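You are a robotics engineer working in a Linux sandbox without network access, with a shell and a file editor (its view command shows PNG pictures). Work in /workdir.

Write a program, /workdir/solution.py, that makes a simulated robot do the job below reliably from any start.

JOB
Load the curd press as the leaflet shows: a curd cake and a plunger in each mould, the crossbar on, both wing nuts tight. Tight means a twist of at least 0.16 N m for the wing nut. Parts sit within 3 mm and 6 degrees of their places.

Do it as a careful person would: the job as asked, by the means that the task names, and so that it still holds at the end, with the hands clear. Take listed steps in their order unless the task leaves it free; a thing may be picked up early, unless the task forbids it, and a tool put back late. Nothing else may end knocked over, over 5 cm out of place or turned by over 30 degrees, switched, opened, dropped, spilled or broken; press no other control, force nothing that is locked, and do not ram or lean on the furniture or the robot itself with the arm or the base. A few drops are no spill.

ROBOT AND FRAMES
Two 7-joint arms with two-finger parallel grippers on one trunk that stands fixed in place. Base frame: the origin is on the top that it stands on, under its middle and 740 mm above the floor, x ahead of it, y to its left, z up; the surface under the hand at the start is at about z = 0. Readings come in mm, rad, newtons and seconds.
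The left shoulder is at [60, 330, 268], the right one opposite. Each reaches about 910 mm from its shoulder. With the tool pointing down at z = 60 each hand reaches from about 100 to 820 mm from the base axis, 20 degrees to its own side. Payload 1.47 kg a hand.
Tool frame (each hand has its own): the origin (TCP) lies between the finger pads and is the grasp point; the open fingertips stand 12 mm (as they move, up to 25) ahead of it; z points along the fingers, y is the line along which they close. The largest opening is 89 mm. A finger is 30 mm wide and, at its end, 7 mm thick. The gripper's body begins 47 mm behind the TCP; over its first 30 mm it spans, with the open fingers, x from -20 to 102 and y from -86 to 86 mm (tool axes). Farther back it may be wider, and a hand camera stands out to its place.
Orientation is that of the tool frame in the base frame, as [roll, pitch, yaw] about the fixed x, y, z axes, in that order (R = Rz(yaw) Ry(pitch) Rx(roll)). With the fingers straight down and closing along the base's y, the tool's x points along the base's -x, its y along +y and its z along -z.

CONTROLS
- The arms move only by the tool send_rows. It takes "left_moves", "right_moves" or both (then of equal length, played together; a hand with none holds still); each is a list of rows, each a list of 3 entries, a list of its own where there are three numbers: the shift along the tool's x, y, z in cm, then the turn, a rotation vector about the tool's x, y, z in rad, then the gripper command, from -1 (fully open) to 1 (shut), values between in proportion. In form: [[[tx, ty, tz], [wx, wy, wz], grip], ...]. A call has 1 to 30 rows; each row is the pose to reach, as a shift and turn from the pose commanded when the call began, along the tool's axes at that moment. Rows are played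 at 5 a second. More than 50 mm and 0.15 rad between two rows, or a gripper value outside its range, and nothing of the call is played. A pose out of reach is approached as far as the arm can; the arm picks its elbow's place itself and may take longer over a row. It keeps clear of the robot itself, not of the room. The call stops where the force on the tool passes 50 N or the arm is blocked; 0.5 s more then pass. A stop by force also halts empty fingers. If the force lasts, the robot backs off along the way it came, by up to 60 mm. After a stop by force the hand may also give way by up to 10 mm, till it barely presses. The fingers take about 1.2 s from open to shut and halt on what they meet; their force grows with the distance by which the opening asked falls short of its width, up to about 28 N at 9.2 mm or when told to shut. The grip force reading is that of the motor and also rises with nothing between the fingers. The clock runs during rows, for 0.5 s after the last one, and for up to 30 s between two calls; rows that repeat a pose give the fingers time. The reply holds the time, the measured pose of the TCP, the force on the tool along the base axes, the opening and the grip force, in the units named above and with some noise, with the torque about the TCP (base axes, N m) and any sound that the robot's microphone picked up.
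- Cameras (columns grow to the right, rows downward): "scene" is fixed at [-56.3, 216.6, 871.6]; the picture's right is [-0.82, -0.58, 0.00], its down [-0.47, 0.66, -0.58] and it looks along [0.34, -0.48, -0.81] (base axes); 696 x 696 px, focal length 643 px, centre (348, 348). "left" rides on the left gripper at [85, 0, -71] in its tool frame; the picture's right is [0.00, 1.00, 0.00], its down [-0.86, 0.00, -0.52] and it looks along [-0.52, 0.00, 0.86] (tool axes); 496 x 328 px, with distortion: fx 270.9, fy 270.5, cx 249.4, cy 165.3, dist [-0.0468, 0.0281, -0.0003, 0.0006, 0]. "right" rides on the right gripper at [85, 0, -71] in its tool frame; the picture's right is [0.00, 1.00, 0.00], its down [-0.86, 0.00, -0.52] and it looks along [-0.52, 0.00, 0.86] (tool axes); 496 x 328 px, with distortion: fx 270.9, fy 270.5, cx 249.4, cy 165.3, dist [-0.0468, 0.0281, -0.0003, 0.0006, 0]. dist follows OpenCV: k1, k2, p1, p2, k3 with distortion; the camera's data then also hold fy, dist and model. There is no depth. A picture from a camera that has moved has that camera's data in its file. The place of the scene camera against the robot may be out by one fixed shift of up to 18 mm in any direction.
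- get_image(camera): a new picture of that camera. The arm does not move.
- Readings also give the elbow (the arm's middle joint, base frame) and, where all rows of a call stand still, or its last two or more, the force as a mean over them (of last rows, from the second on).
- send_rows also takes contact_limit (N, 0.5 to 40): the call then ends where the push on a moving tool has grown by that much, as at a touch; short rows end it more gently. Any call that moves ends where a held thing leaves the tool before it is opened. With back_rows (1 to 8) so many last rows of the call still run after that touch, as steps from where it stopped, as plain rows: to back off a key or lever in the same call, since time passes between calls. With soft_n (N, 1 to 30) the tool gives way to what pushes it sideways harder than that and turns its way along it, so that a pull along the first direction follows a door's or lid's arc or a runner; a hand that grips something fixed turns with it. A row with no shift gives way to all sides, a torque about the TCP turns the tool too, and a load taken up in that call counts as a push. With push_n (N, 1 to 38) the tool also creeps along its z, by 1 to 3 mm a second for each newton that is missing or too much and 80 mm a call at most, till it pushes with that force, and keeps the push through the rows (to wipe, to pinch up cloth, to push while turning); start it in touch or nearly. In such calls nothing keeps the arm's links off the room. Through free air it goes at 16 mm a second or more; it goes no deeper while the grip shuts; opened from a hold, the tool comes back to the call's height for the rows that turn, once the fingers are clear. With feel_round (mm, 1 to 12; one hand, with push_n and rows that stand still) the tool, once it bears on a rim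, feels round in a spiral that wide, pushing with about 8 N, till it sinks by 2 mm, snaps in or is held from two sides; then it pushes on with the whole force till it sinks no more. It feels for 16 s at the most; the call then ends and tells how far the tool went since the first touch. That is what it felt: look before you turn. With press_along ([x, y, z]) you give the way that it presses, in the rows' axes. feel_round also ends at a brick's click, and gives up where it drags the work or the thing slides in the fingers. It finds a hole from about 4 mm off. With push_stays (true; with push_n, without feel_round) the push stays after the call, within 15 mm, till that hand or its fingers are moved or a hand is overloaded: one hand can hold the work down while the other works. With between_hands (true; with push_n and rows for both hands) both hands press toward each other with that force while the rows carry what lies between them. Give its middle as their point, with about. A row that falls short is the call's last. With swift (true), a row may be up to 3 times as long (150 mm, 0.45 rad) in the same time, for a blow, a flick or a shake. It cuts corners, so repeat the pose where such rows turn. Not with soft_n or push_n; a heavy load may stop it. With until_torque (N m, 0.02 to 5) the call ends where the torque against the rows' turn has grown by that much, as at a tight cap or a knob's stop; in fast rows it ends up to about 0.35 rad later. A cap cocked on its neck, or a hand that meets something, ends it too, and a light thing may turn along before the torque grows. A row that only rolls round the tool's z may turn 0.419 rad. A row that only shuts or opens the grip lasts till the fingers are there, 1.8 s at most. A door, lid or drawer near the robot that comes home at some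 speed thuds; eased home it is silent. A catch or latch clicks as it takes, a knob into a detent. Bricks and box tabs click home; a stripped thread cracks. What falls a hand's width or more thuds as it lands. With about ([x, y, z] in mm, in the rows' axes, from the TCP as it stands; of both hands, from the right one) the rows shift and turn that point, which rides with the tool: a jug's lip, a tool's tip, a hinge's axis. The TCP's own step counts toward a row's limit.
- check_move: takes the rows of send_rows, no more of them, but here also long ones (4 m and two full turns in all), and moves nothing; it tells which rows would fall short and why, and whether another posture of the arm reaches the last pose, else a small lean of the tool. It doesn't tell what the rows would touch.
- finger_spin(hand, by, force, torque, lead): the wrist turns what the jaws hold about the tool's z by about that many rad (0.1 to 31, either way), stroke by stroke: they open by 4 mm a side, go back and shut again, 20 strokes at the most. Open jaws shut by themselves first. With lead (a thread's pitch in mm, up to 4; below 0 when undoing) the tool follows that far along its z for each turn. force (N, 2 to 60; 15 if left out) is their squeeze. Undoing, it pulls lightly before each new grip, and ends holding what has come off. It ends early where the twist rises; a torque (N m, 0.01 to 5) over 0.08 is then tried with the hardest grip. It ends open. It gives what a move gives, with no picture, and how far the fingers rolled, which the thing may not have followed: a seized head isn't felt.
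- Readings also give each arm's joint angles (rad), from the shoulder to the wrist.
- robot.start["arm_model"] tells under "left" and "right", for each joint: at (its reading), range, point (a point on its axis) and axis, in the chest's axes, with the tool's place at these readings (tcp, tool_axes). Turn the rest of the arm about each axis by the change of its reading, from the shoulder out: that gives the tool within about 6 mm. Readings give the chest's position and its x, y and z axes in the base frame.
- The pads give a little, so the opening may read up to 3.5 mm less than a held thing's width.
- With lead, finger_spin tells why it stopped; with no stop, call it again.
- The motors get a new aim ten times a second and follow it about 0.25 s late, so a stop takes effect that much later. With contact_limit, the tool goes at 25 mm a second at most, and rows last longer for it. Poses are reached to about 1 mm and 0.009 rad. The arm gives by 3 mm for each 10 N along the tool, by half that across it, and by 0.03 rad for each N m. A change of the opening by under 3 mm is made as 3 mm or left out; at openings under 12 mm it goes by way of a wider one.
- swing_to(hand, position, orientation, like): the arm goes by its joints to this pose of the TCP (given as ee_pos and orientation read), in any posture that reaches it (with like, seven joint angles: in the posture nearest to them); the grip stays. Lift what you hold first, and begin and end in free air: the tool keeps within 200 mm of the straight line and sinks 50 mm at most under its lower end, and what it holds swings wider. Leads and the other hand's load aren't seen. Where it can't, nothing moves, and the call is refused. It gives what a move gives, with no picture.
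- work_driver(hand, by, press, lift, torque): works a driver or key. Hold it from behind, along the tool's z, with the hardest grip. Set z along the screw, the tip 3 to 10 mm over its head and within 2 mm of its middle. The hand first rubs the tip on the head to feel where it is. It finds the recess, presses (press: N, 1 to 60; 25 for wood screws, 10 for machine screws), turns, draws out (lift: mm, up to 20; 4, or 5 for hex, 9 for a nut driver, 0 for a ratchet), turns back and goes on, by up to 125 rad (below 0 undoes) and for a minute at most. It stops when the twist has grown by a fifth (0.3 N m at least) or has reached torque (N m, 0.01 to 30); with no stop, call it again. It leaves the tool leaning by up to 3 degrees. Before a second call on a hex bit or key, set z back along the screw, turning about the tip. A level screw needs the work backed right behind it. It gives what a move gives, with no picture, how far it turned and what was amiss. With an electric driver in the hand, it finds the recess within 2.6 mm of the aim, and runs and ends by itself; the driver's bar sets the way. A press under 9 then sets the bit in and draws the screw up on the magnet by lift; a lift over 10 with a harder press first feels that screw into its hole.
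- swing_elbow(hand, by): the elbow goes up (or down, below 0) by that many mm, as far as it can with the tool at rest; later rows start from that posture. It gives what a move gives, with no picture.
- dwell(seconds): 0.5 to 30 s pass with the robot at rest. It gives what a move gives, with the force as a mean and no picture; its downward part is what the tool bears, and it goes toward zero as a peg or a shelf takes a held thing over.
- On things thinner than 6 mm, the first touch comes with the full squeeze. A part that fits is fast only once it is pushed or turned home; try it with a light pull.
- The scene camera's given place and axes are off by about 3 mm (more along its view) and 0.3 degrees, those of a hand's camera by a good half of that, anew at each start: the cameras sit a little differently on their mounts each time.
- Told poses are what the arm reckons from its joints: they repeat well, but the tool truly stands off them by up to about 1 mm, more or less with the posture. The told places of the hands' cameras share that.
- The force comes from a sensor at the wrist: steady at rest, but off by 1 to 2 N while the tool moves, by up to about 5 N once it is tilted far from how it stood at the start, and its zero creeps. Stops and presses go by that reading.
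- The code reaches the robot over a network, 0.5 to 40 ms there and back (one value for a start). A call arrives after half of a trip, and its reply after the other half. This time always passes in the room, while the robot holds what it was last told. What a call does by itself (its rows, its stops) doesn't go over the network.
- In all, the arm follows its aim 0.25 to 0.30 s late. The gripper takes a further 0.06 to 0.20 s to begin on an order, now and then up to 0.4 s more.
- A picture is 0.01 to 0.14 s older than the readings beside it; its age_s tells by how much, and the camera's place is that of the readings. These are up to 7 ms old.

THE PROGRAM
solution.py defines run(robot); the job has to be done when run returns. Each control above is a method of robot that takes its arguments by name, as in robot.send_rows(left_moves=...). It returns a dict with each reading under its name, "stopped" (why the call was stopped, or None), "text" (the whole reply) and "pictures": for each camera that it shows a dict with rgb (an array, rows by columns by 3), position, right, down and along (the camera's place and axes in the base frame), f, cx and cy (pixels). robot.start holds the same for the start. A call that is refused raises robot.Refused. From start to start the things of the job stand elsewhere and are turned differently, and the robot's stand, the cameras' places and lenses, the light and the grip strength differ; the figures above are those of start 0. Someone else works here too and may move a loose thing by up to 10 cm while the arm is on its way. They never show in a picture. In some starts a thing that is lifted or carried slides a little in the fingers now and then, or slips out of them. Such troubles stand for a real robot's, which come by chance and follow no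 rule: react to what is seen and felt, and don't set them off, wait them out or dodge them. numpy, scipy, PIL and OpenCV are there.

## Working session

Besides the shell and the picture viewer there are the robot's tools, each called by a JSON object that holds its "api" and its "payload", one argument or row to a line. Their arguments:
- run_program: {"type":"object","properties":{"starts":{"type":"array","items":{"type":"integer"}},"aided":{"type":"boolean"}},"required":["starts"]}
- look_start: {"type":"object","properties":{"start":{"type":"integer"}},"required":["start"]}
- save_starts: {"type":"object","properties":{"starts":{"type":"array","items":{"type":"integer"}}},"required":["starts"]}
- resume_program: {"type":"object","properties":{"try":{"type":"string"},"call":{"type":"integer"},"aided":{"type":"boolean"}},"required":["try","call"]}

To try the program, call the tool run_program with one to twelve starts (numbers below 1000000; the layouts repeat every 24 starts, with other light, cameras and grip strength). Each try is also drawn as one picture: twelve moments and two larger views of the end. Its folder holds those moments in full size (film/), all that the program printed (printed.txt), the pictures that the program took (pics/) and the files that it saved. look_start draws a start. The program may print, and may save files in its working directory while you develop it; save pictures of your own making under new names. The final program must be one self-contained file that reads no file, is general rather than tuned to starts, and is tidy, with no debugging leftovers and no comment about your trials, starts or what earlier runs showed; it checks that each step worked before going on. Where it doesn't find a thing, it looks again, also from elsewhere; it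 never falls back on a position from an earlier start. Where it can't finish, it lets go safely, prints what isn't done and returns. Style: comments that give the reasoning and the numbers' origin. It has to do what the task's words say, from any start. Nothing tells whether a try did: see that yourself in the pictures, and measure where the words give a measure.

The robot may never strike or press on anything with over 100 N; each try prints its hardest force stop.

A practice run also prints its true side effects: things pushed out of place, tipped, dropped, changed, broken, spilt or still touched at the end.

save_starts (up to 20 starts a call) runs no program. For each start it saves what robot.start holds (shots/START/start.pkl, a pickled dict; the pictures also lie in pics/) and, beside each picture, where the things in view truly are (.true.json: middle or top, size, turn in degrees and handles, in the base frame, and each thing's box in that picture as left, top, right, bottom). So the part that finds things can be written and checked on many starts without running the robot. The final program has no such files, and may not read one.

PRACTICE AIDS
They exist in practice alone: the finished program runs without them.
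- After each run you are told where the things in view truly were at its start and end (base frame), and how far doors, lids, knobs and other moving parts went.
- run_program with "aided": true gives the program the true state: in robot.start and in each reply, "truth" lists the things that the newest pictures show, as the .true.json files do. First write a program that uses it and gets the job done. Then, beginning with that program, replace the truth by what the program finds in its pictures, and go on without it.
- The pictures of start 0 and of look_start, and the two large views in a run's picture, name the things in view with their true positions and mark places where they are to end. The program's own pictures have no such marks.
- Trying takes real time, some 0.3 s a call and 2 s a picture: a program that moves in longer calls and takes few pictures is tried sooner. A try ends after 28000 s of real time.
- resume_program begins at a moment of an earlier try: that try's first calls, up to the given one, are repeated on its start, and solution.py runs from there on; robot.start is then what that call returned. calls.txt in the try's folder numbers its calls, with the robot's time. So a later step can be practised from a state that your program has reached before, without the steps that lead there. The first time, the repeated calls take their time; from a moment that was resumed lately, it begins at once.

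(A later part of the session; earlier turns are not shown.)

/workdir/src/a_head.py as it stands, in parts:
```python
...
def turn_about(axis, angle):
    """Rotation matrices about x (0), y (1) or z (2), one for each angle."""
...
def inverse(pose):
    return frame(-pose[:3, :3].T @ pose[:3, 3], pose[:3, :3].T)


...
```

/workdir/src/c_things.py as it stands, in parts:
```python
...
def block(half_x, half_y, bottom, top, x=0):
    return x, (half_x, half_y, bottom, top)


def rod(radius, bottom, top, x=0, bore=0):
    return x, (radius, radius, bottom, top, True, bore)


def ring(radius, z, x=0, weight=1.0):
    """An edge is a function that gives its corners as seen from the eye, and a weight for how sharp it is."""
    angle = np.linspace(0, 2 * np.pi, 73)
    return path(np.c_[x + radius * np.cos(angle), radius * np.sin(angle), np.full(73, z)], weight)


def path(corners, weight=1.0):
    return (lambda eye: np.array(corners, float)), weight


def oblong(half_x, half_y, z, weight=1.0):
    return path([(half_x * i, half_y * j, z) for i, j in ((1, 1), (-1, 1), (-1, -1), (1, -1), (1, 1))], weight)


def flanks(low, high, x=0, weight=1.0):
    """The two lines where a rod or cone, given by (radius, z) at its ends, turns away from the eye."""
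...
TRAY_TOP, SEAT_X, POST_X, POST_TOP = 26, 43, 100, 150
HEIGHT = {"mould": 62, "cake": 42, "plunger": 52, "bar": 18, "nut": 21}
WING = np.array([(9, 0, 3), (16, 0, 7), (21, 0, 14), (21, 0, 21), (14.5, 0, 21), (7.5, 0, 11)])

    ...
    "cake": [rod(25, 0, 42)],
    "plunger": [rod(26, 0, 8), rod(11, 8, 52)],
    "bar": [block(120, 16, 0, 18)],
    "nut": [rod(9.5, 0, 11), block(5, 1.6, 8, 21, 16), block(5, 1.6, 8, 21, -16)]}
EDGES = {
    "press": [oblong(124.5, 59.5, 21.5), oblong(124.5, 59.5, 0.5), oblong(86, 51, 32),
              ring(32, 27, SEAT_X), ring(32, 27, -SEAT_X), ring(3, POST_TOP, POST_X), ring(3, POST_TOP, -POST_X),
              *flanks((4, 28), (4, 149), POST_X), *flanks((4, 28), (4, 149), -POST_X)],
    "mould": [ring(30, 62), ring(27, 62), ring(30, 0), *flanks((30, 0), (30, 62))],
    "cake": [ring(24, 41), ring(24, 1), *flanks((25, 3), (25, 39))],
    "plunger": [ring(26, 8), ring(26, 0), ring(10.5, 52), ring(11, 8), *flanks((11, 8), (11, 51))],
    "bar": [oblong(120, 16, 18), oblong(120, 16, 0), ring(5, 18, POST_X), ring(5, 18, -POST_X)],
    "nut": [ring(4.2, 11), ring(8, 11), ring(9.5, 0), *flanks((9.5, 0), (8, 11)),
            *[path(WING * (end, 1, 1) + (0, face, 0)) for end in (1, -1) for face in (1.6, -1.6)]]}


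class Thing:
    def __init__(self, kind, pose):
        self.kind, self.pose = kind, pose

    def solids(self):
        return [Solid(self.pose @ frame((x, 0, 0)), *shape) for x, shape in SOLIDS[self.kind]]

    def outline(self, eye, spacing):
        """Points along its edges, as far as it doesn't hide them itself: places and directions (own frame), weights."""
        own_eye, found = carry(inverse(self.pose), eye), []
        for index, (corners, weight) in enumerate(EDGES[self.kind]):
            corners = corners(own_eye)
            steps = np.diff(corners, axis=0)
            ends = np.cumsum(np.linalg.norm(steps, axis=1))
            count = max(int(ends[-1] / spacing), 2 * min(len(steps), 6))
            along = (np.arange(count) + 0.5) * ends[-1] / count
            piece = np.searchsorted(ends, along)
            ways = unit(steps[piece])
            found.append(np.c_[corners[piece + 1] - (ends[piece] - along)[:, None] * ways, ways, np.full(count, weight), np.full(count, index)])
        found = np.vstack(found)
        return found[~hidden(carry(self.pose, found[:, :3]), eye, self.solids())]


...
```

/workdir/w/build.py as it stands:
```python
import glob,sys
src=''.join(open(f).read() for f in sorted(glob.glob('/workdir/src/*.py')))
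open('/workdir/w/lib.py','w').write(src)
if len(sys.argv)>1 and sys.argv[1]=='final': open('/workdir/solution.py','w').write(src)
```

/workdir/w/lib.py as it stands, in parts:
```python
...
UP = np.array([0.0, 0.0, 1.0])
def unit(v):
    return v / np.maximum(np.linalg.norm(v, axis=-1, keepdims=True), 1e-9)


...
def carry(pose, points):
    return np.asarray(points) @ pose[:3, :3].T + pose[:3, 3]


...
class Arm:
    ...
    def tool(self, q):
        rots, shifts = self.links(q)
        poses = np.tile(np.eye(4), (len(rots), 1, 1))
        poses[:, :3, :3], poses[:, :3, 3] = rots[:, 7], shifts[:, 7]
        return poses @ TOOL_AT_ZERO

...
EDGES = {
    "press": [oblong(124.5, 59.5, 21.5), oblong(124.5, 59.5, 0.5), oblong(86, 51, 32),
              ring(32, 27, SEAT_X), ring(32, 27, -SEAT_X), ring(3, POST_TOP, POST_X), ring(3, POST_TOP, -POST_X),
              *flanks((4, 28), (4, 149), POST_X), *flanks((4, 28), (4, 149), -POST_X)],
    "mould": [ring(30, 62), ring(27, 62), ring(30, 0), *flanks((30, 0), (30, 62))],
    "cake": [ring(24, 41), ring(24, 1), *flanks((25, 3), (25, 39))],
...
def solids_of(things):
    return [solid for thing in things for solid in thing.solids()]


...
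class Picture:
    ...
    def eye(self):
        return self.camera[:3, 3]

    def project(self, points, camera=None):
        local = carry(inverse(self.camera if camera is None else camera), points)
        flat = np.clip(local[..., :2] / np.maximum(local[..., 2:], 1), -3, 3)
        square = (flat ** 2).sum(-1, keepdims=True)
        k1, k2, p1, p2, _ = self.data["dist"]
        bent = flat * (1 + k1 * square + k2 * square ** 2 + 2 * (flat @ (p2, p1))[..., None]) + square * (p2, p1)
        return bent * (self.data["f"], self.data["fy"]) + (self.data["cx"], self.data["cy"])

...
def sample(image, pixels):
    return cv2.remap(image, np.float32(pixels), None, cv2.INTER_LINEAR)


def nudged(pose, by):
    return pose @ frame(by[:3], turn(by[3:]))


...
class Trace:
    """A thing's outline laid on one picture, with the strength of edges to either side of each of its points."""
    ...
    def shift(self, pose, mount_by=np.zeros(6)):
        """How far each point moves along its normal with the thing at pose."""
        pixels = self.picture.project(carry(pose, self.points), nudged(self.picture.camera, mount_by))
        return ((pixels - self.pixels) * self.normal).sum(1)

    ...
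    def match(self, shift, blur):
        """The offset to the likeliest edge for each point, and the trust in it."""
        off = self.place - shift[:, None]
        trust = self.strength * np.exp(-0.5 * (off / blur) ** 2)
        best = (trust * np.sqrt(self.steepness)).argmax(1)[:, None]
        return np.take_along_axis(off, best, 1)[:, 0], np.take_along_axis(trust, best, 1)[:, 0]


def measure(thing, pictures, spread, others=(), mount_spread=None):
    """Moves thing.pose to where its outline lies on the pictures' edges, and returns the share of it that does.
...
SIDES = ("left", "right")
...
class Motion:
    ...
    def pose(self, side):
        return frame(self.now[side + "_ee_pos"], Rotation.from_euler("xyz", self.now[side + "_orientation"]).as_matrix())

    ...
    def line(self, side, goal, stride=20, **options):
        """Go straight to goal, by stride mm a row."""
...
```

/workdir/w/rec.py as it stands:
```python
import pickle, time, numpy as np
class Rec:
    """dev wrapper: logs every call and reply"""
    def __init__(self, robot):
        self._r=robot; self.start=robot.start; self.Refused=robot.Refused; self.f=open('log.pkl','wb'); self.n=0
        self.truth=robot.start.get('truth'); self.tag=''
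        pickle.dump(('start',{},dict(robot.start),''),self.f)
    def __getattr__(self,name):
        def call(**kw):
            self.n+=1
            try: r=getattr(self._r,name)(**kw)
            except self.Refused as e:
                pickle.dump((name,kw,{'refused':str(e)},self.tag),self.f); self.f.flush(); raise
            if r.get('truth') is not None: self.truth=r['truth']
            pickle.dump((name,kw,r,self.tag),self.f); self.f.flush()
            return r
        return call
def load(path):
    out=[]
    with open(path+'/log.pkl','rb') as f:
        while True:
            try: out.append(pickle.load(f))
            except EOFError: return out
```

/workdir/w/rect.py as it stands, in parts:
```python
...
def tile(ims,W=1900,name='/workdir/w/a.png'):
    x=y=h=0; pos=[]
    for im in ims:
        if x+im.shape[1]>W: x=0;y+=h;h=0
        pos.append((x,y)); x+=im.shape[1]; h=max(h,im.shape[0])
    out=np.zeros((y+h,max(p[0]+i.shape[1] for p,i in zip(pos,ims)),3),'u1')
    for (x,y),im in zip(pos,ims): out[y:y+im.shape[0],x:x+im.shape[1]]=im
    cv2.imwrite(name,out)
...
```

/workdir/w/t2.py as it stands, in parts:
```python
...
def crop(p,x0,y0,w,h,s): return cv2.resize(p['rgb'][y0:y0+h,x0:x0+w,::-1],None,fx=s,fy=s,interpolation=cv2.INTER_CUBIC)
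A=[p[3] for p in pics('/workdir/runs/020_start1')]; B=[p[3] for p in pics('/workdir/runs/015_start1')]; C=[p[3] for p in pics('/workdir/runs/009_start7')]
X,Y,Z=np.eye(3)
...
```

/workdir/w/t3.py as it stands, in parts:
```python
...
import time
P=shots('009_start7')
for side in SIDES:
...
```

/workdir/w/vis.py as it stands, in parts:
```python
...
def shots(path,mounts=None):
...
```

View /workdir/w/a.png

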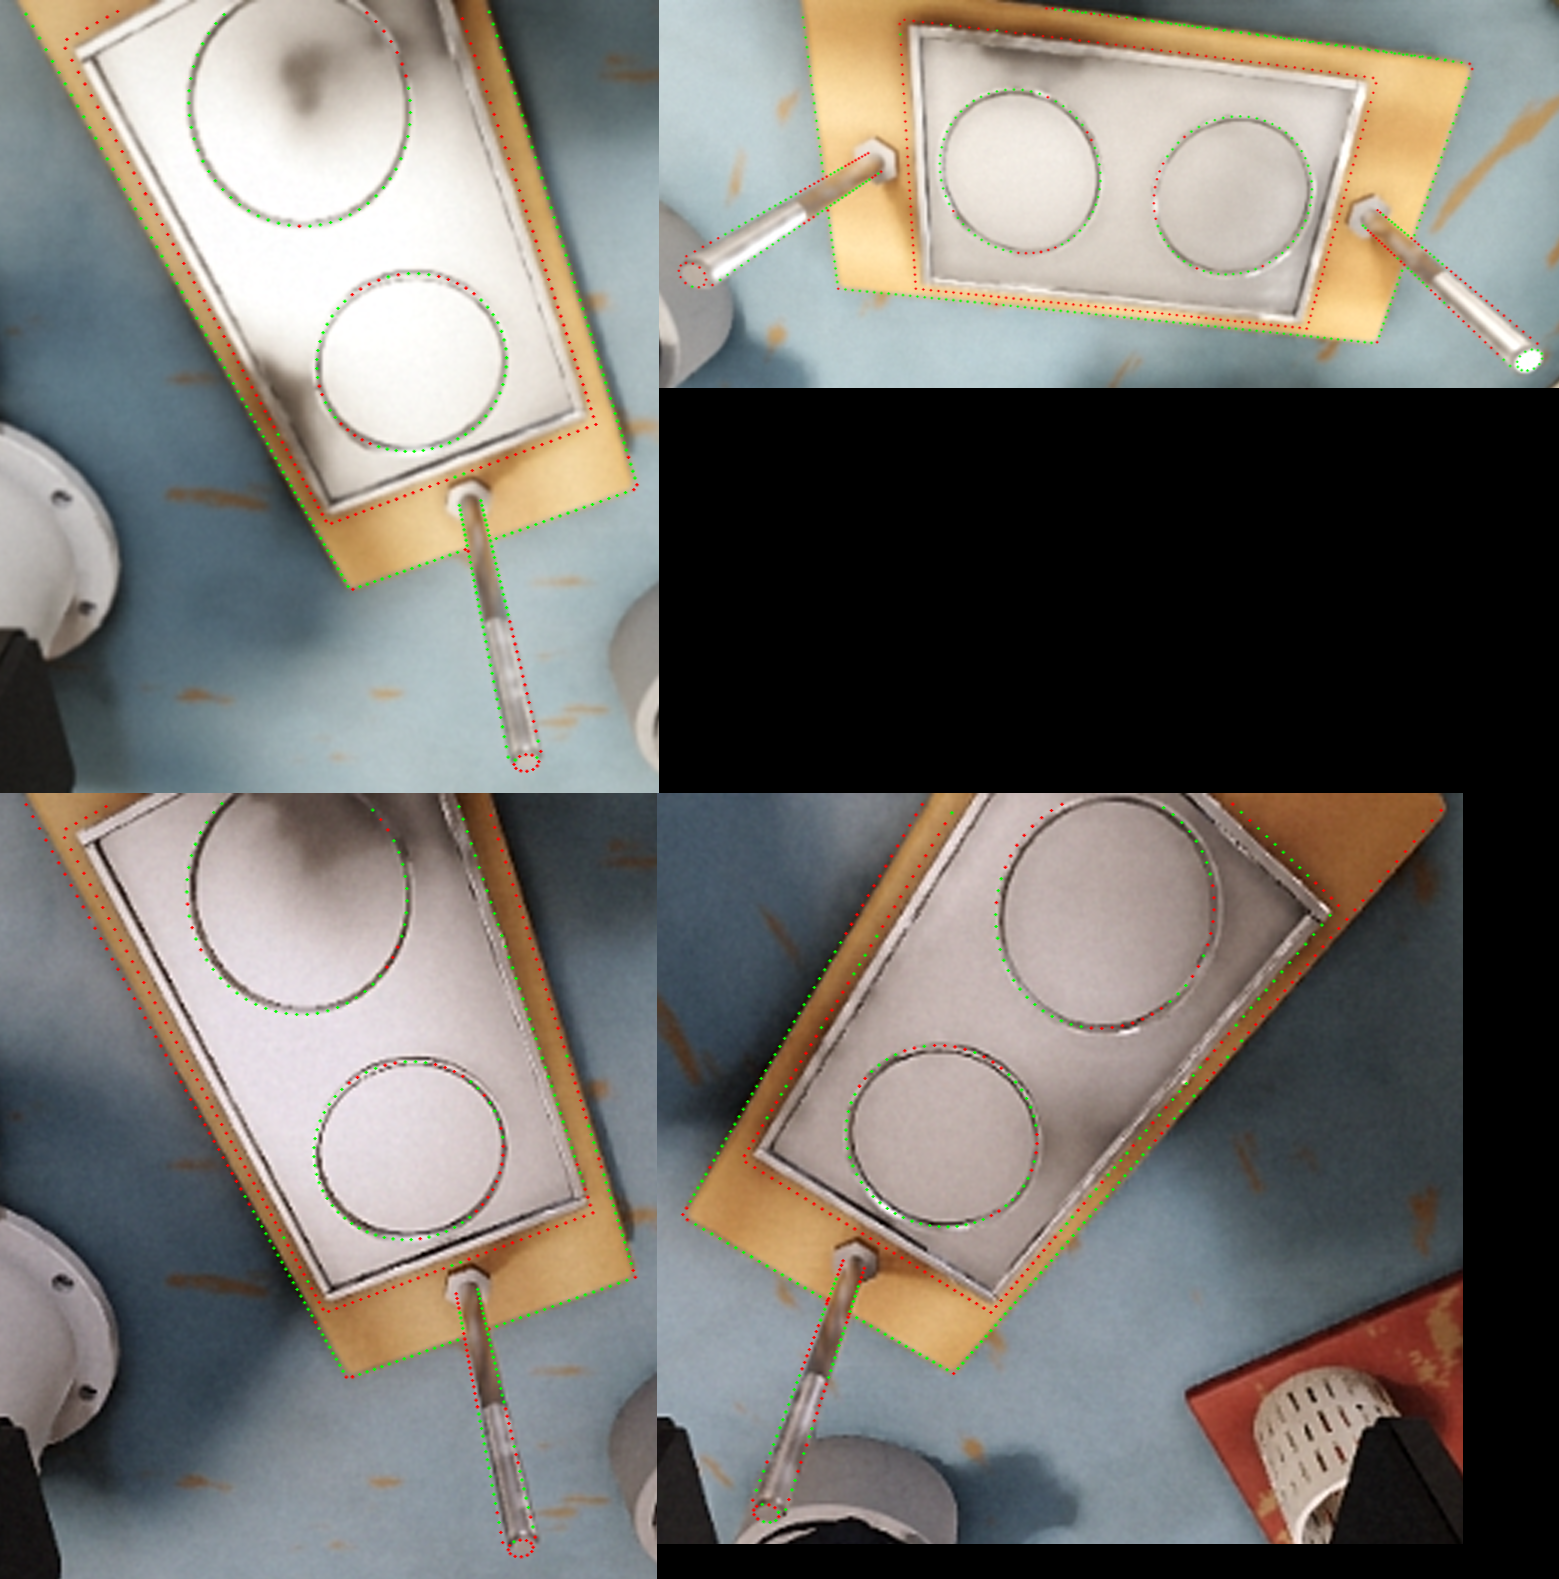

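```bash
cd /workdir/w; cat > dims.py <<'E'
from vis import *
import lib, scipy.sparse as sp, scipy.sparse.linalg as sl, sys, pickle
RUNS=['008_start9','009_start1','009_start7','009_start16','012_start1','015_start1','016_start1','017_start1','019_start1','020_start1']+sys.argv[2:]
kinds=sys.argv[1].split(',')
M={}; obs=[]; things={}
for r in RUNS:
    st=r.split('_')[1]; m=M.setdefault(st,{s:np.zeros(6) for s in SIDES})
    for p in shots(r,m):
        p.own=np.zeros(6); p.key=(st,p.side); p.told0=p.told.copy()
        for t in p.things:
            d=np.linalg.norm(t.pose[:3,3]-p.eye)
            if d>420 or t.tilt: continue
            held=np.linalg.norm(t.pose[:2,3]-p.tool[:2,3])<40 and p.tool[2,3]-t.pose[2,3]<70
            if held and t.kind=='cake': continue
            key=(st,t.kind,*t.pose[:3,3].round(),p.call if held else 0)
            th=things.setdefault(key,t); th.first=getattr(th,'first',t.pose.copy()); th.by=np.zeros(6); th.held=held
            obs.append((p,th,solids_of([o for o in p.things if o is not t])))
print(len(obs),len(things))
def fields(kind,idx,pts):
    c=EDGES[kind][int(idx)][0](np.array([300,200,300.])); n=len(c); z=np.tile([0,0,1.],(len(pts),1)); sx=np.sign(pts[:,:1])*[1,0,0]
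    if n==73:
        cx=c[:-1,0].mean(); return {'r':unit((pts-[cx,0,0])*[1,1,0]),'z':z,**({'x':sx} if abs(cx)>1 else {})},f'ring{c[0,0]-cx:.1f}@{c[0,2]:.1f}'
    if n==5: return {'x':sx,'y':np.sign(pts[:,1:2])*[0,1,0],'z':z},f'obl{c[0]}'
    if n==2:
        cx=np.sign(c[0,0])*100 if kind=='press' else 0; return {'r':unit((pts-[cx,0,0])*[1,1,0]),**({'x':sx} if cx else {})},f'flank{c[0,2]:.0f}-{c[1,2]:.0f}'
    return {'x':sx,'z':z},'path'
D={}
for it,blur in enumerate((2,1.5,1.2,1,0.8,0.8)):
    cols={}; prior=[]; cur=[]; rows=[]; stat={}
    def col(key,sig,val):
        if key not in cols: cols[key]=len(prior); prior.extend(sig); cur.extend(val)
        return cols[key]+np.arange(len(sig))
    R=[];C=[];V=[];b=[];n0=0
    for p,t,oth in obs:
        tr=Trace(t,p,oth,3)
        if len(tr.points)<10: continue
        n=len(tr.points); J=[]; cc=[]
        J+=[tr.shift(nudged(t.pose,e*1e-4))*1e4 for e in np.eye(6)]; cc+=list(col(id(t),[.4,.4,.4,.02,.02,.02] if t.held else [.35,.35,.05,1e-4,1e-4,.006],t.by))
        Jm=[tr.shift(t.pose,e*1e-4)*1e4 for e in np.eye(6)]
        J+=Jm; cc+=list(col(p.key,[1.5]*3+[.003]*3,p.mount)); J+=Jm; cc+=list(col(id(p),[.3]*3+[.001]*3,p.own))
        base=np.zeros(n); names={}
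        for idx in np.unique(tr.index):
            F,name=fields(t.kind,idx,tr.points); m=tr.index==idx; names[idx]=name
            for k,f in F.items():
                s=((p.project(carry(t.pose,tr.points+0.01*f))-tr.pixels)*tr.normal).sum(1)*100*m
                key=(t.kind,name,k); J.append(s); cc+=list(col(key,[1.5],[D.get(key,0)])); base+=s*D.get(key,0)
        off,trust=tr.match(base,blur); w=np.sqrt(trust*tr.weight)
        sc=np.linalg.norm(t.pose[:3,3]-p.eye)/270
        for idx,name in names.items():
            m=tr.index==idx; s=stat.setdefault((t.kind,name),[0,0,0]); s[0]+=m.sum(); s[1]+=trust[m].sum(); s[2]+=(trust*off**2)[m].sum()
        J=np.array(J).T*w[:,None]; R.append(np.repeat(np.arange(n)+n0,len(cc))); C.append(np.tile(cc,n)); V.append(J.ravel()); b.append(off*w); n0+=n
    prior=np.array(prior); A=sp.csr_matrix((np.concatenate(V),(np.concatenate(R),np.concatenate(C))),shape=(n0,len(prior)))@sp.diags(prior)
    x=sl.spsolve((A.T@A+sp.eye(len(prior))).tocsc(),A.T@np.concatenate(b)-np.array(cur)/prior)*prior
    for k,i in cols.items():
        if isinstance(k,tuple) and len(k)==3: D[k]=D.get(k,0)+x[i]
        elif isinstance(k,tuple): M[k[0]][k[1]]+=x[i:i+6]
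    for t in things.values():
        if id(t) in cols: t.by+=x[cols[id(t)]:][:6]; t.pose=nudged(t.first,t.by)
    for p in {id(o[0]):o[0] for o in obs}.values():
        if id(p) in cols: p.own+=x[cols[id(p)]:][:6]; p.told=nudged(p.told0,p.own)
for (k,name),s in stat.items():
    if k in kinds or 'all' in kinds: print(k,name,f'n{s[0]} share {s[1]/s[0]:.2f} rms {np.sqrt(s[2]/max(s[1],1e-9)):.2f}',{q[2]:round(float(v),2) for q,v in D.items() if q[:2]==(k,name)})
for st in M: print(st,[M[st][s]*[1,1,1,1e3,1e3,1e3] for s in SIDES])
print('own',np.std([o[0].own for o in obs],0)*[1,1,1,1e3,1e3,1e3])
E
sed -i 's/oblong(86, 51, 32)/oblong(84, 49, 31)/' ../src/c_things.py; python3 build.py; time python3 dims.py all
```

```text
885 97
press obl[124.5  59.5  21.5] n10143 share 0.86 rms 0.33 {'x': 0.1, 'y': 0.01, 'z': 0.18}
press obl[124.5  59.5   0.5] n2714 share 0.64 rms 0.58 {'x': -0.34, 'y': -0.28, 'z': 1.05}
press obl[84. 49. 31.] n7227 share 0.83 rms 0.38 {'x': -0.43, 'y': 0.6, 'z': -0.84}
press ring32.0@27.0 n4141 share 0.67 rms 0.52 {'r': -0.06, 'z': 1.38, 'x': 0.03}
press ring3.0@150.0 n535 share 0.69 rms 0.39 {'r': 0.01, 'z': -0.36, 'x': -0.08}
press flank28-149 n4063 share 0.66 rms 0.42 {'r': -0.16, 'x': -0.01}
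plunger ring26.0@8.0 n2140 share 0.76 rms 0.33 {'r': 0.16, 'z': 1.24}
plunger ring26.0@0.0 n989 share 0.60 rms 0.53 {'r': -0.38, 'z': 0.18}
plunger ring10.5@52.0 n986 share 0.67 rms 0.40 {'r': 0.88, 'z': -1.36}
plunger ring11.0@8.0 n786 share 0.60 rms 0.35 {'r': 0.38, 'z': 1.34}
plunger flank8-51 n1239 share 0.68 rms 0.30 {'r': 0.37}
cake ring24.0@41.0 n2311 share 0.72 rms 0.38 {'r': 0.7, 'z': -1.22}
cake ring24.0@1.0 n1005 share 0.74 rms 0.36 {'r': 0.89, 'z': 2.1}
cake flank3-39 n1097 share 0.68 rms 0.41 {'r': -0.02}
mould ring30.0@62.0 n4759 share 0.75 rms 0.35 {'r': -0.11, 'z': -0.37}
mould ring27.0@62.0 n4298 share 0.83 rms 0.32 {'r': -0.26, 'z': -0.39}
mould ring30.0@0.0 n2725 share 0.66 rms 0.52 {'r': 0.01, 'z': -0.28}
mould flank0-62 n3540 share 0.67 rms 0.44 {'r': -0.28}
bar obl[120.  16.  18.] n10060 share 0.88 rms 0.25 {'x': -0.07, 'y': -0.06, 'z': 0.11}
bar obl[120.  16.   0.] n4679 share 0.86 rms 0.27 {'x': -0.23, 'y': -0.26, 'z': 0.28}
bar ring5.0@18.0 n1320 share 0.84 rms 0.34 {'r': -0.51, 'z': 0.18, 'x': 0.02}
nut ring4.2@11.0 n1517 share 0.90 rms 0.32 {'r': -0.18, 'z': 0.18}
nut ring8.0@11.0 n2290 share 0.74 rms 0.33 {'r': 0.04, 'z': 0.09}
nut ring9.5@0.0 n1323 share 0.61 rms 0.34 {'r': -0.01, 'z': 0.03}
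nut flank0-11 n511 share 0.48 rms 0.46 {'r': -0.19}
nut path n5277 share 0.41 rms 0.55 {'x': -0.47, 'z': -0.58}
start9 [array([-1.02, -1.36,  0.81, -4.48,  2.16, -0.79]), array([-2.58,  0.94,  2.19, -2.25,  3.55,  4.37])]
start1 [array([-0.28,  0.46, -0.4 ,  1.03, -2.34,  7.58]), array([ 0.73, -0.91,  2.98, -1.32, -2.61,  3.26])]
start7 [array([-1.06,  1.17,  1.53, -1.84,  3.06,  0.71]), array([-0.23, -0.67,  1.14, -3.16,  0.42,  2.87])]
start16 [array([-2.19,  0.67, -0.14,  0.36,  1.01,  1.23]), array([0., 0., 0., 0., 0., 0.])]
own [0.25 0.26 0.38 0.75 0.8  0.69]
real	0m35.561s
user	0m33.674s
sys	0m1.835s
```

```bash
cd /workdir/w; python3 - <<'E'
p='../src/c_things.py'; t=open(p).read()
a=t.index("def ring("); b=t.index("def path(")
t=t[:a]+'''def ring(radius, z, x=0, weight=1.0, bevel=0):
    """An edge is a function that gives its corners as seen from the eye, and a weight for how sharp it is.

    A rounded rim (bevel is its radius, below 0 for a lower rim) shows where it turns away from the eye.
    """
    out = turn_about(2, np.linspace(0, 2 * np.pi, 73))[:, :, 0]

    def corners(eye):
        core = (x, 0, z - bevel) + (radius - abs(bevel)) * out
        view = eye - core
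        return core + unit(abs(bevel * view[:, 2:]) * out + bevel * abs((view * out).sum(1, keepdims=True)) * UP) * abs(bevel)
    return corners, weight


'''+t[b:]
a=t.index("EDGES = {"); b=t.index("class Thing")
t=t[:a]+'''EDGES = {
    "press": [oblong(124.6, 59.5, 21.7), oblong(124.2, 59.2, 1.5, 0.3), oblong(83.6, 49.6, 30.2),
              *[edge for end in (1, -1) for edge in (ring(32, 28.4, end * SEAT_X, 0.4), ring(3, 149.7, end * POST_X, 2),
                                                     *flanks((3.85, 28), (3.85, 149), end * POST_X))]],
    "mould": [ring(29.9, 61.7), ring(26.75, 61.7), ring(30, 0, weight=0.3), *flanks((29.7, 0), (29.7, 62), weight=0.6)],
    "cake": [ring(25, 42, bevel=3), ring(25, 0, weight=0.6, bevel=-3), *flanks((25, 3), (25, 39))],
    "plunger": [ring(26, 9.6, bevel=1), ring(26, 0, weight=0.5, bevel=-1), ring(11.4, 52, bevel=1.5), ring(11.4, 9.4),
                *flanks((11.4, 10), (11.4, 50))],
    "bar": [oblong(119.9, 15.9, 18), oblong(119.8, 15.75, 0.2), ring(4.5, 18, POST_X, 3), ring(4.5, 18, -POST_X, 3)],
    "nut": [ring(4, 11.1, weight=2), ring(8, 11.1), ring(9.5, 0), *flanks((9.3, 0), (7.8, 11), weight=0.5),
            *[path(WING * (end, 1, 1) + (0, face, 0), 0.5) for end in (1, -1) for face in (1.6, -1.6)]]}


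'''+t[b:]
t=t.replace('"plunger": [rod(26, 0, 8), rod(11, 8, 52)]','"plunger": [rod(26, 0, 9.6), rod(11.4, 9.6, 52)]')
open(p,'w').write(t)
E
python3 build.py; cat > t3.py <<'E'
from vis import *
P=shots('020_start1',{'left':np.zeros(6),'right':np.array([.73,-.91,2.98,-1.32e-3,-2.61e-3,3.26e-3])})
ims=[]
for i in (1,4,7):
    p=P[i]; t=min([t for t in p.things if t.kind=='nut'],key=lambda t:np.linalg.norm(t.pose[:3,3]-p.tool[:3,3]))
    print(measure(t,[p],[.7,.7,.5,.01,.01,.02]),t.pose[:3,3])
    s=np.sign(carry(inverse(t.pose),p.eye)[1])
    U,V=np.meshgrid(np.arange(-24,24,1/13),np.arange(26,-4,-1/13))
    im=sample(p.data['rgb'][...,::-1].copy(),p.project(carry(t.pose,np.stack([U,0*U+1.6*s,V],-1)))); o=im.copy()
    for a in range(-20,25,5): cv2.line(o,(int((a+24)*13),0),(int((a+24)*13),999),(0,255,0)); cv2.line(o,(0,int((26-a)*13)),(999,int((26-a)*13)),(0,255,0) if a else (0,0,255))
    for e in (1,-1):
        for x,_,z in WING: cv2.circle(o,(int((e*x+24)*13),int((26-z)*13)),4,(0,0,255),-1)
    ims.append(cv2.addWeighted(im,.6,o,.4,0))
tile(ims)
E
python3 t3.py; python3 dims.py cake,plunger | head -9
```

```text
0.6580003873100542 [217.51 -12.33  10.08]
0.7188731343639111 [ 224.53 -153.93  174.82]
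0.6771321298810102 [ 224.67 -153.77  144.99]
885 97Traceback (most recent call last):
  File "/workdir/w/dims.py", line 35, in <module>
    tr=Trace(t,p,oth,3)
  File "/workdir/w/lib.py", line 455, in __init__
    seen = picture.shows(points) & ~hidden(points, eye, others)
           ~~~~~~~~~~~~~^^^^^^^^
  File "/workdir/w/lib.py", line 432, in shows
    return sample(self.clear, self.project(points)[None])[0] > 0.99
           ~~~~~~^^^^^^^^^^^^^^^^^^^^^^^^^^^^^^^^^^^^^^^^
  File "/workdir/w/lib.py", line 436, in sample
    return cv2.remap(image, np.float32(pixels), None, cv2.INTER_LINEAR)
           ~~~~~~~~~^^^^^^^^^^^^^^^^^^^^^^^^^^^^^^^^^^^^^^^^^^^^^^^^^^^
cv2.error: OpenCV(4.12.0) /io/opencv/modules/imgproc/src/imgwarp.cpp:1703: error: (-215:Assertion failed) !_map1.empty() in function 'remap'
```

View /workdir/w/a.png

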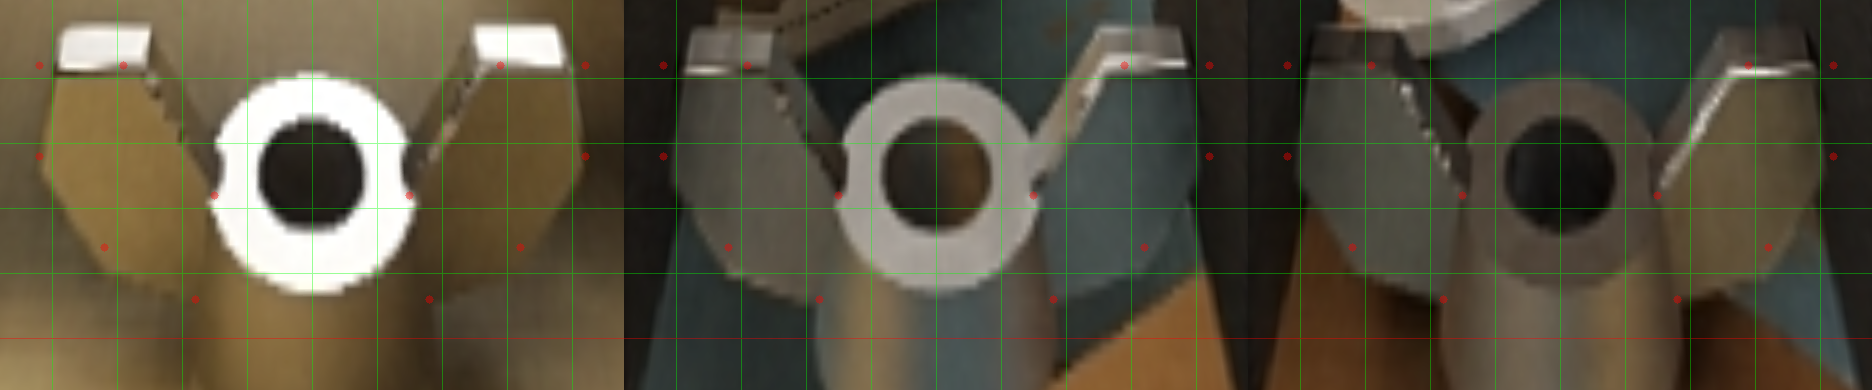

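```bash
cd /workdir/w; python3 - <<'E'
p='../src/c_things.py'; t=open(p).read()
t=t.replace("[(9, 0, 3), (16, 0, 7), (21, 0, 14), (21, 0, 21), (14.5, 0, 21), (7.5, 0, 11)]","[(9.5, 0, 2.8), (15.8, 0, 5), (20.9, 0, 13), (19.6, 0, 20.8), (13, 0, 20.8), (7.6, 0, 11.6)]")
t=t.replace("block(5, 1.6, 8, 21, 16), block(5, 1.6, 8, 21, -16)","block(4, 1.6, 8, 21, 17), block(4, 1.6, 8, 21, -17)")
open(p,'w').write(t)
E
python3 build.py; python3 - <<'E'
from vis import *
for k in EDGES:
    t=Thing(k,np.eye(4)); print(k,[len(t.outline(np.array(e),2)) for e in ((0,0,300.),(100,0,200.),(10,30,300),(300,0,100.))])
t=Thing('cake',np.eye(4)); print(EDGES['cake'][0][0](np.array([100,0,200.]))[::9])
E
```

```text
press [1088, 976, 1088, 972]
mould [179, 279, 252, 230]
cake [0, 108, 86, 119]
plunger [118, 171, 185, 179]
bar [299, 299, 419, 316]
nut [123, 129, 115, 120]
[[ 24.7    0.    40.31]
 [ 17.59  17.59  39.87]
 [  0.    24.97  39.41]
 [-17.39  17.39  40.5 ]
 [-24.39   0.    40.81]
 [-17.39 -17.39  40.5 ]
 [ -0.   -24.97  39.41]
 [ 17.59 -17.59  39.87]
 [ 24.7   -0.    40.31]]/workdir/w/lib.py:289: RuntimeWarning: divide by zero encountered in scalar divide
  reach = (low[0] + slope * (eye[2] - low[1])) / np.hypot(eye[0] - x, eye[1])
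```

```bash
cd /workdir; ls src w; wc -l src/*.py; cat src/a_head.py src/b_arm.py
```

```text
src:
a_head.py
b_arm.py
c_things.py
d_sight.py
f_motion.py

w:
__pycache__
a.png
build.py
caps.py
dev.py
dims.py
k.py
kin0.py
lg.py
lib.py
m0.png
m1.png
m2.png
m3.png
ov.py
ov2.py
ov3.py
rec.py
rect.py
sheet.py
t1.py
t2.py
t3.py
vis.py
   74 src/a_head.py
  142 src/b_arm.py
  169 src/c_things.py
  141 src/d_sight.py
  187 src/f_motion.py
  713 total
"""Load the curd press: moulds, curd cakes, plungers, crossbar, wing nuts.

Lengths are in mm and angles in rad, in the base frame unless a name says otherwise.
"""
import functools
import itertools

import cv2
import numpy as np
from scipy import ndimage
from scipy.spatial.transform import Rotation

UP = np.array([0.0, 0.0, 1.0])


def unit(v):
    return v / np.maximum(np.linalg.norm(v, axis=-1, keepdims=True), 1e-9)


def wrap(angle, period=2 * np.pi):
    return (angle + period / 2) % period - period / 2


def turn(rotvec):
    return Rotation.from_rotvec(rotvec).as_matrix()


def turn_about(axis, angle):
    """Rotation matrices about x (0), y (1) or z (2), one for each angle."""
    angle = np.asarray(angle, float)
    i, j = (axis + 1) % 3, (axis + 2) % 3
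    rot = np.zeros(angle.shape + (3, 3))
    rot[..., axis, axis] = 1
    rot[..., i, i] = rot[..., j, j] = np.cos(angle)
    rot[..., j, i] = np.sin(angle)
    rot[..., i, j] = -np.sin(angle)
    return rot


def frame(pos=(0, 0, 0), rot=None):
    pose = np.eye(4)
    pose[:3, 3] = pos
    if rot is not None:
        pose[:3, :3] = rot
    return pose


def inverse(pose):
    return frame(-pose[:3, :3].T @ pose[:3, 3], pose[:3, :3].T)


def carry(pose, points):
    return np.asarray(points) @ pose[:3, :3].T + pose[:3, 3]


def raised(pose, by):
    return frame(by * UP) @ pose


def standing(pos, yaw=0.0):
    return frame(pos, turn_about(2, yaw))


def pointing_down(pos, yaw):
    """A tool pose with the fingers down and the tool's x (the camera's side) at the bearing yaw."""
    return frame(pos, turn_about(2, yaw) @ np.diag([1.0, -1.0, -1.0]))


def yaw_of(pose):
    return np.arctan2(pose[1, 0], pose[0, 0])


def tilt_of(pose):
    return np.arccos(min(1.0, abs(pose[2, 2])))


# ---------------------------------------------------------------- the arms' geometry

# robot.start["arm_model"] with all joints at zero, measured from the shoulder: the arm then stands
# upright, joints 1, 3, 5, 7 turn about z and the others about y. The left arm is the right one's mirror image.
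PIVOTS = np.array([[0, 0, 0], [0, 0, 0], [0, 0, 293], [52.5, 0, 293],
                   [-25, 0, 635.5], [-25, 0, 635.5], [-101, 0, 732.5]])
TOOL_AT_ZERO = frame((-101, 0, 882.3), np.diag([-1.0, -1.0, 1.0]))

# The right arm's outline as capsules (link, end, end, radius), measured in pictures of the arm.
LINK_CAPSULES = [
    (0, (0, 0, -260), (0, 0, -113), 48), (1, (0, 0, -113), (0, 0, 0), 48), (1, (0, -8, 0), (0, 60, 0), 52),
    (2, (0, 82, -12), (0, 82, 105), 50), (2, (0, 80, 105), (0, 0, 110), 46), (2, (0, 0, 110), (0, 0, 200), 46),
    (3, (0, 0, 200), (52, 20, 293), 46), (3, (52, 25, 293), (52, -50, 293), 46),
    (4, (52, -70, 293), (-25, -70, 375), 44), (4, (-25, -70, 385), (-25, 0, 385), 42),
    (4, (-25, 0, 385), (-25, 0, 510), 42), (5, (-25, 0, 510), (-25, -60, 625), 40),
    (6, (-25, -55, 635), (-25, 15, 635), 42), (6, (-101, 0, 620), (-101, 0, 715), 44)]
# The same for the hand, in tool axes: body, the box on its back, camera, knuckles and open fingers.
HAND_CAPSULES = [
    ((3, -20, -125), (3, 20, -125), 38), ((4, -25, -78), (4, 25, -78), 34), ((-42, 0, -108), (-42, 0, -90), 20),
    ((55, 0, -110), (93, 0, -82), 20), ((0, 70, -62), (0, 46, -2), 18), ((0, -70, -62), (0, -46, -2), 18)]
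# The camera mast between the arms: foot, pole and head.
MAST_CAPSULES = [((0, 0, 20), (0, 0, 50), 42), ((3, 0, 120), (-170, 0, 750), 24), ((-110, 0, 810), (-170, 0, 810), 70)]


def balls(a, b, radius):
    """A capsule as a row of spheres (x, y, z, radius)."""
    count = int(np.ceil(np.linalg.norm(np.subtract(b, a)) / (0.9 * radius))) + 1
    return np.c_[np.linspace(a, b, count), np.full(count, radius)]


def gap_between(a, b):
    """The least gap between two sets of spheres, for each of the postures along the first axis."""
    pa, pb = a[..., :3], b[..., :3]
    square = (pa ** 2).sum(-1)[..., :, None] + (pb ** 2).sum(-1)[..., None, :] - 2 * pa @ np.swapaxes(pb, -1, -2)
    return (np.sqrt(np.maximum(square, 0)) - a[..., :, None, 3] - b[..., None, :, 3]).min((-1, -2))


MAST = np.vstack([balls(*capsule) for capsule in MAST_CAPSULES])


class Arm:
    """Forward and inverse kinematics of one arm, and the room that it takes up."""

    def __init__(self, side, start):
        model = start["arm_model"][side]
        self.sense = np.array([-1 if side == "left" and i % 2 == 0 else 1 for i in range(7)])
        self.shoulder = np.add(start["chest position"], model["point"][0])
        self.low, self.high = np.transpose(model["range"])
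        rows = [(link, ball * (1, self.sense[0], 1, 1)) for link, *shape in LINK_CAPSULES for ball in balls(*shape)]
        rows += [(7, np.r_[carry(TOOL_AT_ZERO, ball[:3]), ball[3]]) for shape in HAND_CAPSULES for ball in balls(*shape)]
        self.link = np.array([link for link, _ in rows])
        self.shape = np.array([ball for _, ball in rows])

    def links(self, q):
        """Rotation and shift of links 0 to 7 for postures q (n by 7)."""
        q = np.atleast_2d(q) * self.sense
        rots = [np.tile(np.eye(3), (len(q), 1, 1))]
        shifts = [np.tile(self.shoulder, (len(q), 1))]
        for i, pivot in enumerate(PIVOTS):
            rots.append(rots[-1] @ turn_about(1 if i % 2 else 2, q[:, i]))
            shifts.append(shifts[-1] + (rots[-2] - rots[-1]) @ pivot)
        return np.stack(rots, 1), np.stack(shifts, 1)

    def tool(self, q):
        rots, shifts = self.links(q)
        poses = np.tile(np.eye(4), (len(rots), 1, 1))
        poses[:, :3, :3], poses[:, :3, 3] = rots[:, 7], shifts[:, 7]
        return poses @ TOOL_AT_ZERO

    def spheres(self, q):
        rots, shifts = self.links(q)
        centres = np.einsum("nsij,sj->nsi", rots[:, self.link], self.shape[:, :3]) + shifts[:, self.link]
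        return np.concatenate([centres, np.broadcast_to(self.shape[:, 3:], centres.shape[:2] + (1,))], -1)

    def own_gap(self, spheres):
        """The gap from the hand and wrist to the arm's own column and upper arm, and from the arm to the mast."""
        link = self.link
        return np.minimum.reduce([gap_between(spheres[:, link >= 6], spheres[:, link <= 2]),
                                  gap_between(spheres[:, link == 4], spheres[:, link == 0]),
                                  gap_between(spheres[:, link == 7], spheres[:, link == 3]),
                                  gap_between(spheres[:, link >= 3], MAST)])

    def stop_gap(self, q):
        return np.minimum(q - self.low, self.high - q).min(-1)

    def postures(self, pose, step=0.06):
        """All postures that put the tool at pose, with joint 7 tried in steps.

        Joint 7 fixes the wrist's centre, its distance from the shoulder fixes the elbow's bend, and the
        elbow must swivel to where the forearm is square to the axis of joint 6.
        """
        q7 = np.arange(self.low[6], self.high[6], step)
        rot6 = pose[:3, :3] @ TOOL_AT_ZERO[:3, :3].T @ turn_about(2, -q7)
        reach = pose[:3, 3] + rot6 @ (PIVOTS[5] - TOOL_AT_ZERO[:3, 3]) - self.shoulder
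        upper, fore = PIVOTS[3], PIVOTS[4] - PIVOTS[3]
        bend = ((reach ** 2).sum(1) - upper @ upper - fore @ fore) / (2 * np.linalg.norm(upper) * np.linalg.norm(fore))
        q4 = np.arctan2(upper[0], upper[2]) - np.arctan2(fore[0], fore[2]) + np.arccos(np.clip(bend, -1, 1))
        rot4 = turn_about(1, q4)
        line = unit(upper + rot4 @ fore)
        normal = np.cross([0, 1, 0], line)
        way, axis6 = unit(reach), rot6[:, :, 1]
        along = (way * axis6).sum(1)
        aside = axis6 - along[:, None] * way
        swivel = -(rot4[:, :, 2] * line).sum(1) * along / (
            (rot4[:, :, 2] * normal).sum(1) * np.linalg.norm(aside, axis=1) + 1e-12)
        valid = (abs(bend) < 1) & (abs(swivel) < 1)
        cos = np.clip(swivel, -1, 1)[:, None]
        found = []
        for side, flip in itertools.product((1, -1), (1, -1)):
            out = cos * unit(aside) + side * np.sqrt(1 - cos ** 2) * np.cross(way, unit(aside))
            rot3 = np.stack([way, out, np.cross(way, out)], 2) @ np.stack([line, normal, np.cross(line, normal)], 1)
            wrist = np.swapaxes(rot3 @ rot4, 1, 2) @ rot6
            found.append(np.c_[np.arctan2(flip * rot3[:, 1, 2], flip * rot3[:, 0, 2]),
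                               flip * np.arccos(np.clip(rot3[:, 2, 2], -1, 1)),
                               np.arctan2(flip * rot3[:, 2, 1], -flip * rot3[:, 2, 0]), q4,
                               np.arctan2(-wrist[:, 0, 1], wrist[:, 1, 1]),
                               np.arctan2(-wrist[:, 2, 0], wrist[:, 2, 2]), q7][valid] * self.sense)
        q = np.vstack(found)
        return q[self.stop_gap(q) > 0]

    def follow(self, q, poses):
        """Postures (poses by n by 7) that lead from each of q through the poses with the least joint motion,
        and whether each got there."""
        q, path, arrived = np.array(q, float, ndmin=2), [], True
        axes = np.array([[0, i % 2, 1 - i % 2] for i in range(7)]) * self.sense[:, None]
        for pose in poses:
            for _ in range(4):
                rots, shifts = self.links(q)
                tip = rots[:, 7] @ TOOL_AT_ZERO[:3, 3] + shifts[:, 7]
                spin = np.einsum("nkij,kj->nki", rots[:, :7], axes)
                pivot = np.einsum("nkij,kj->nki", rots[:, :7], PIVOTS) + shifts[:, :7]
                # 300 mm, a link's length, makes shifts and turns comparable.
                jac = np.concatenate([np.cross(spin, tip[:, None] - pivot) / 300, spin], 2)
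                left = pose[:3, :3] @ np.swapaxes(rots[:, 7] @ TOOL_AT_ZERO[:3, :3], 1, 2)
                error = np.c_[(pose[:3, 3] - tip) / 300, Rotation.from_matrix(left).as_rotvec()]
                move = jac @ np.linalg.solve(np.swapaxes(jac, 1, 2) @ jac + 1e-4 * np.eye(6), error[..., None])
                q = q + np.clip(move[..., 0], -0.3, 0.3)
            arrived = arrived & (abs(error).max(1) < 0.003)
            path.append(q)
        return np.array(path), arrived
```

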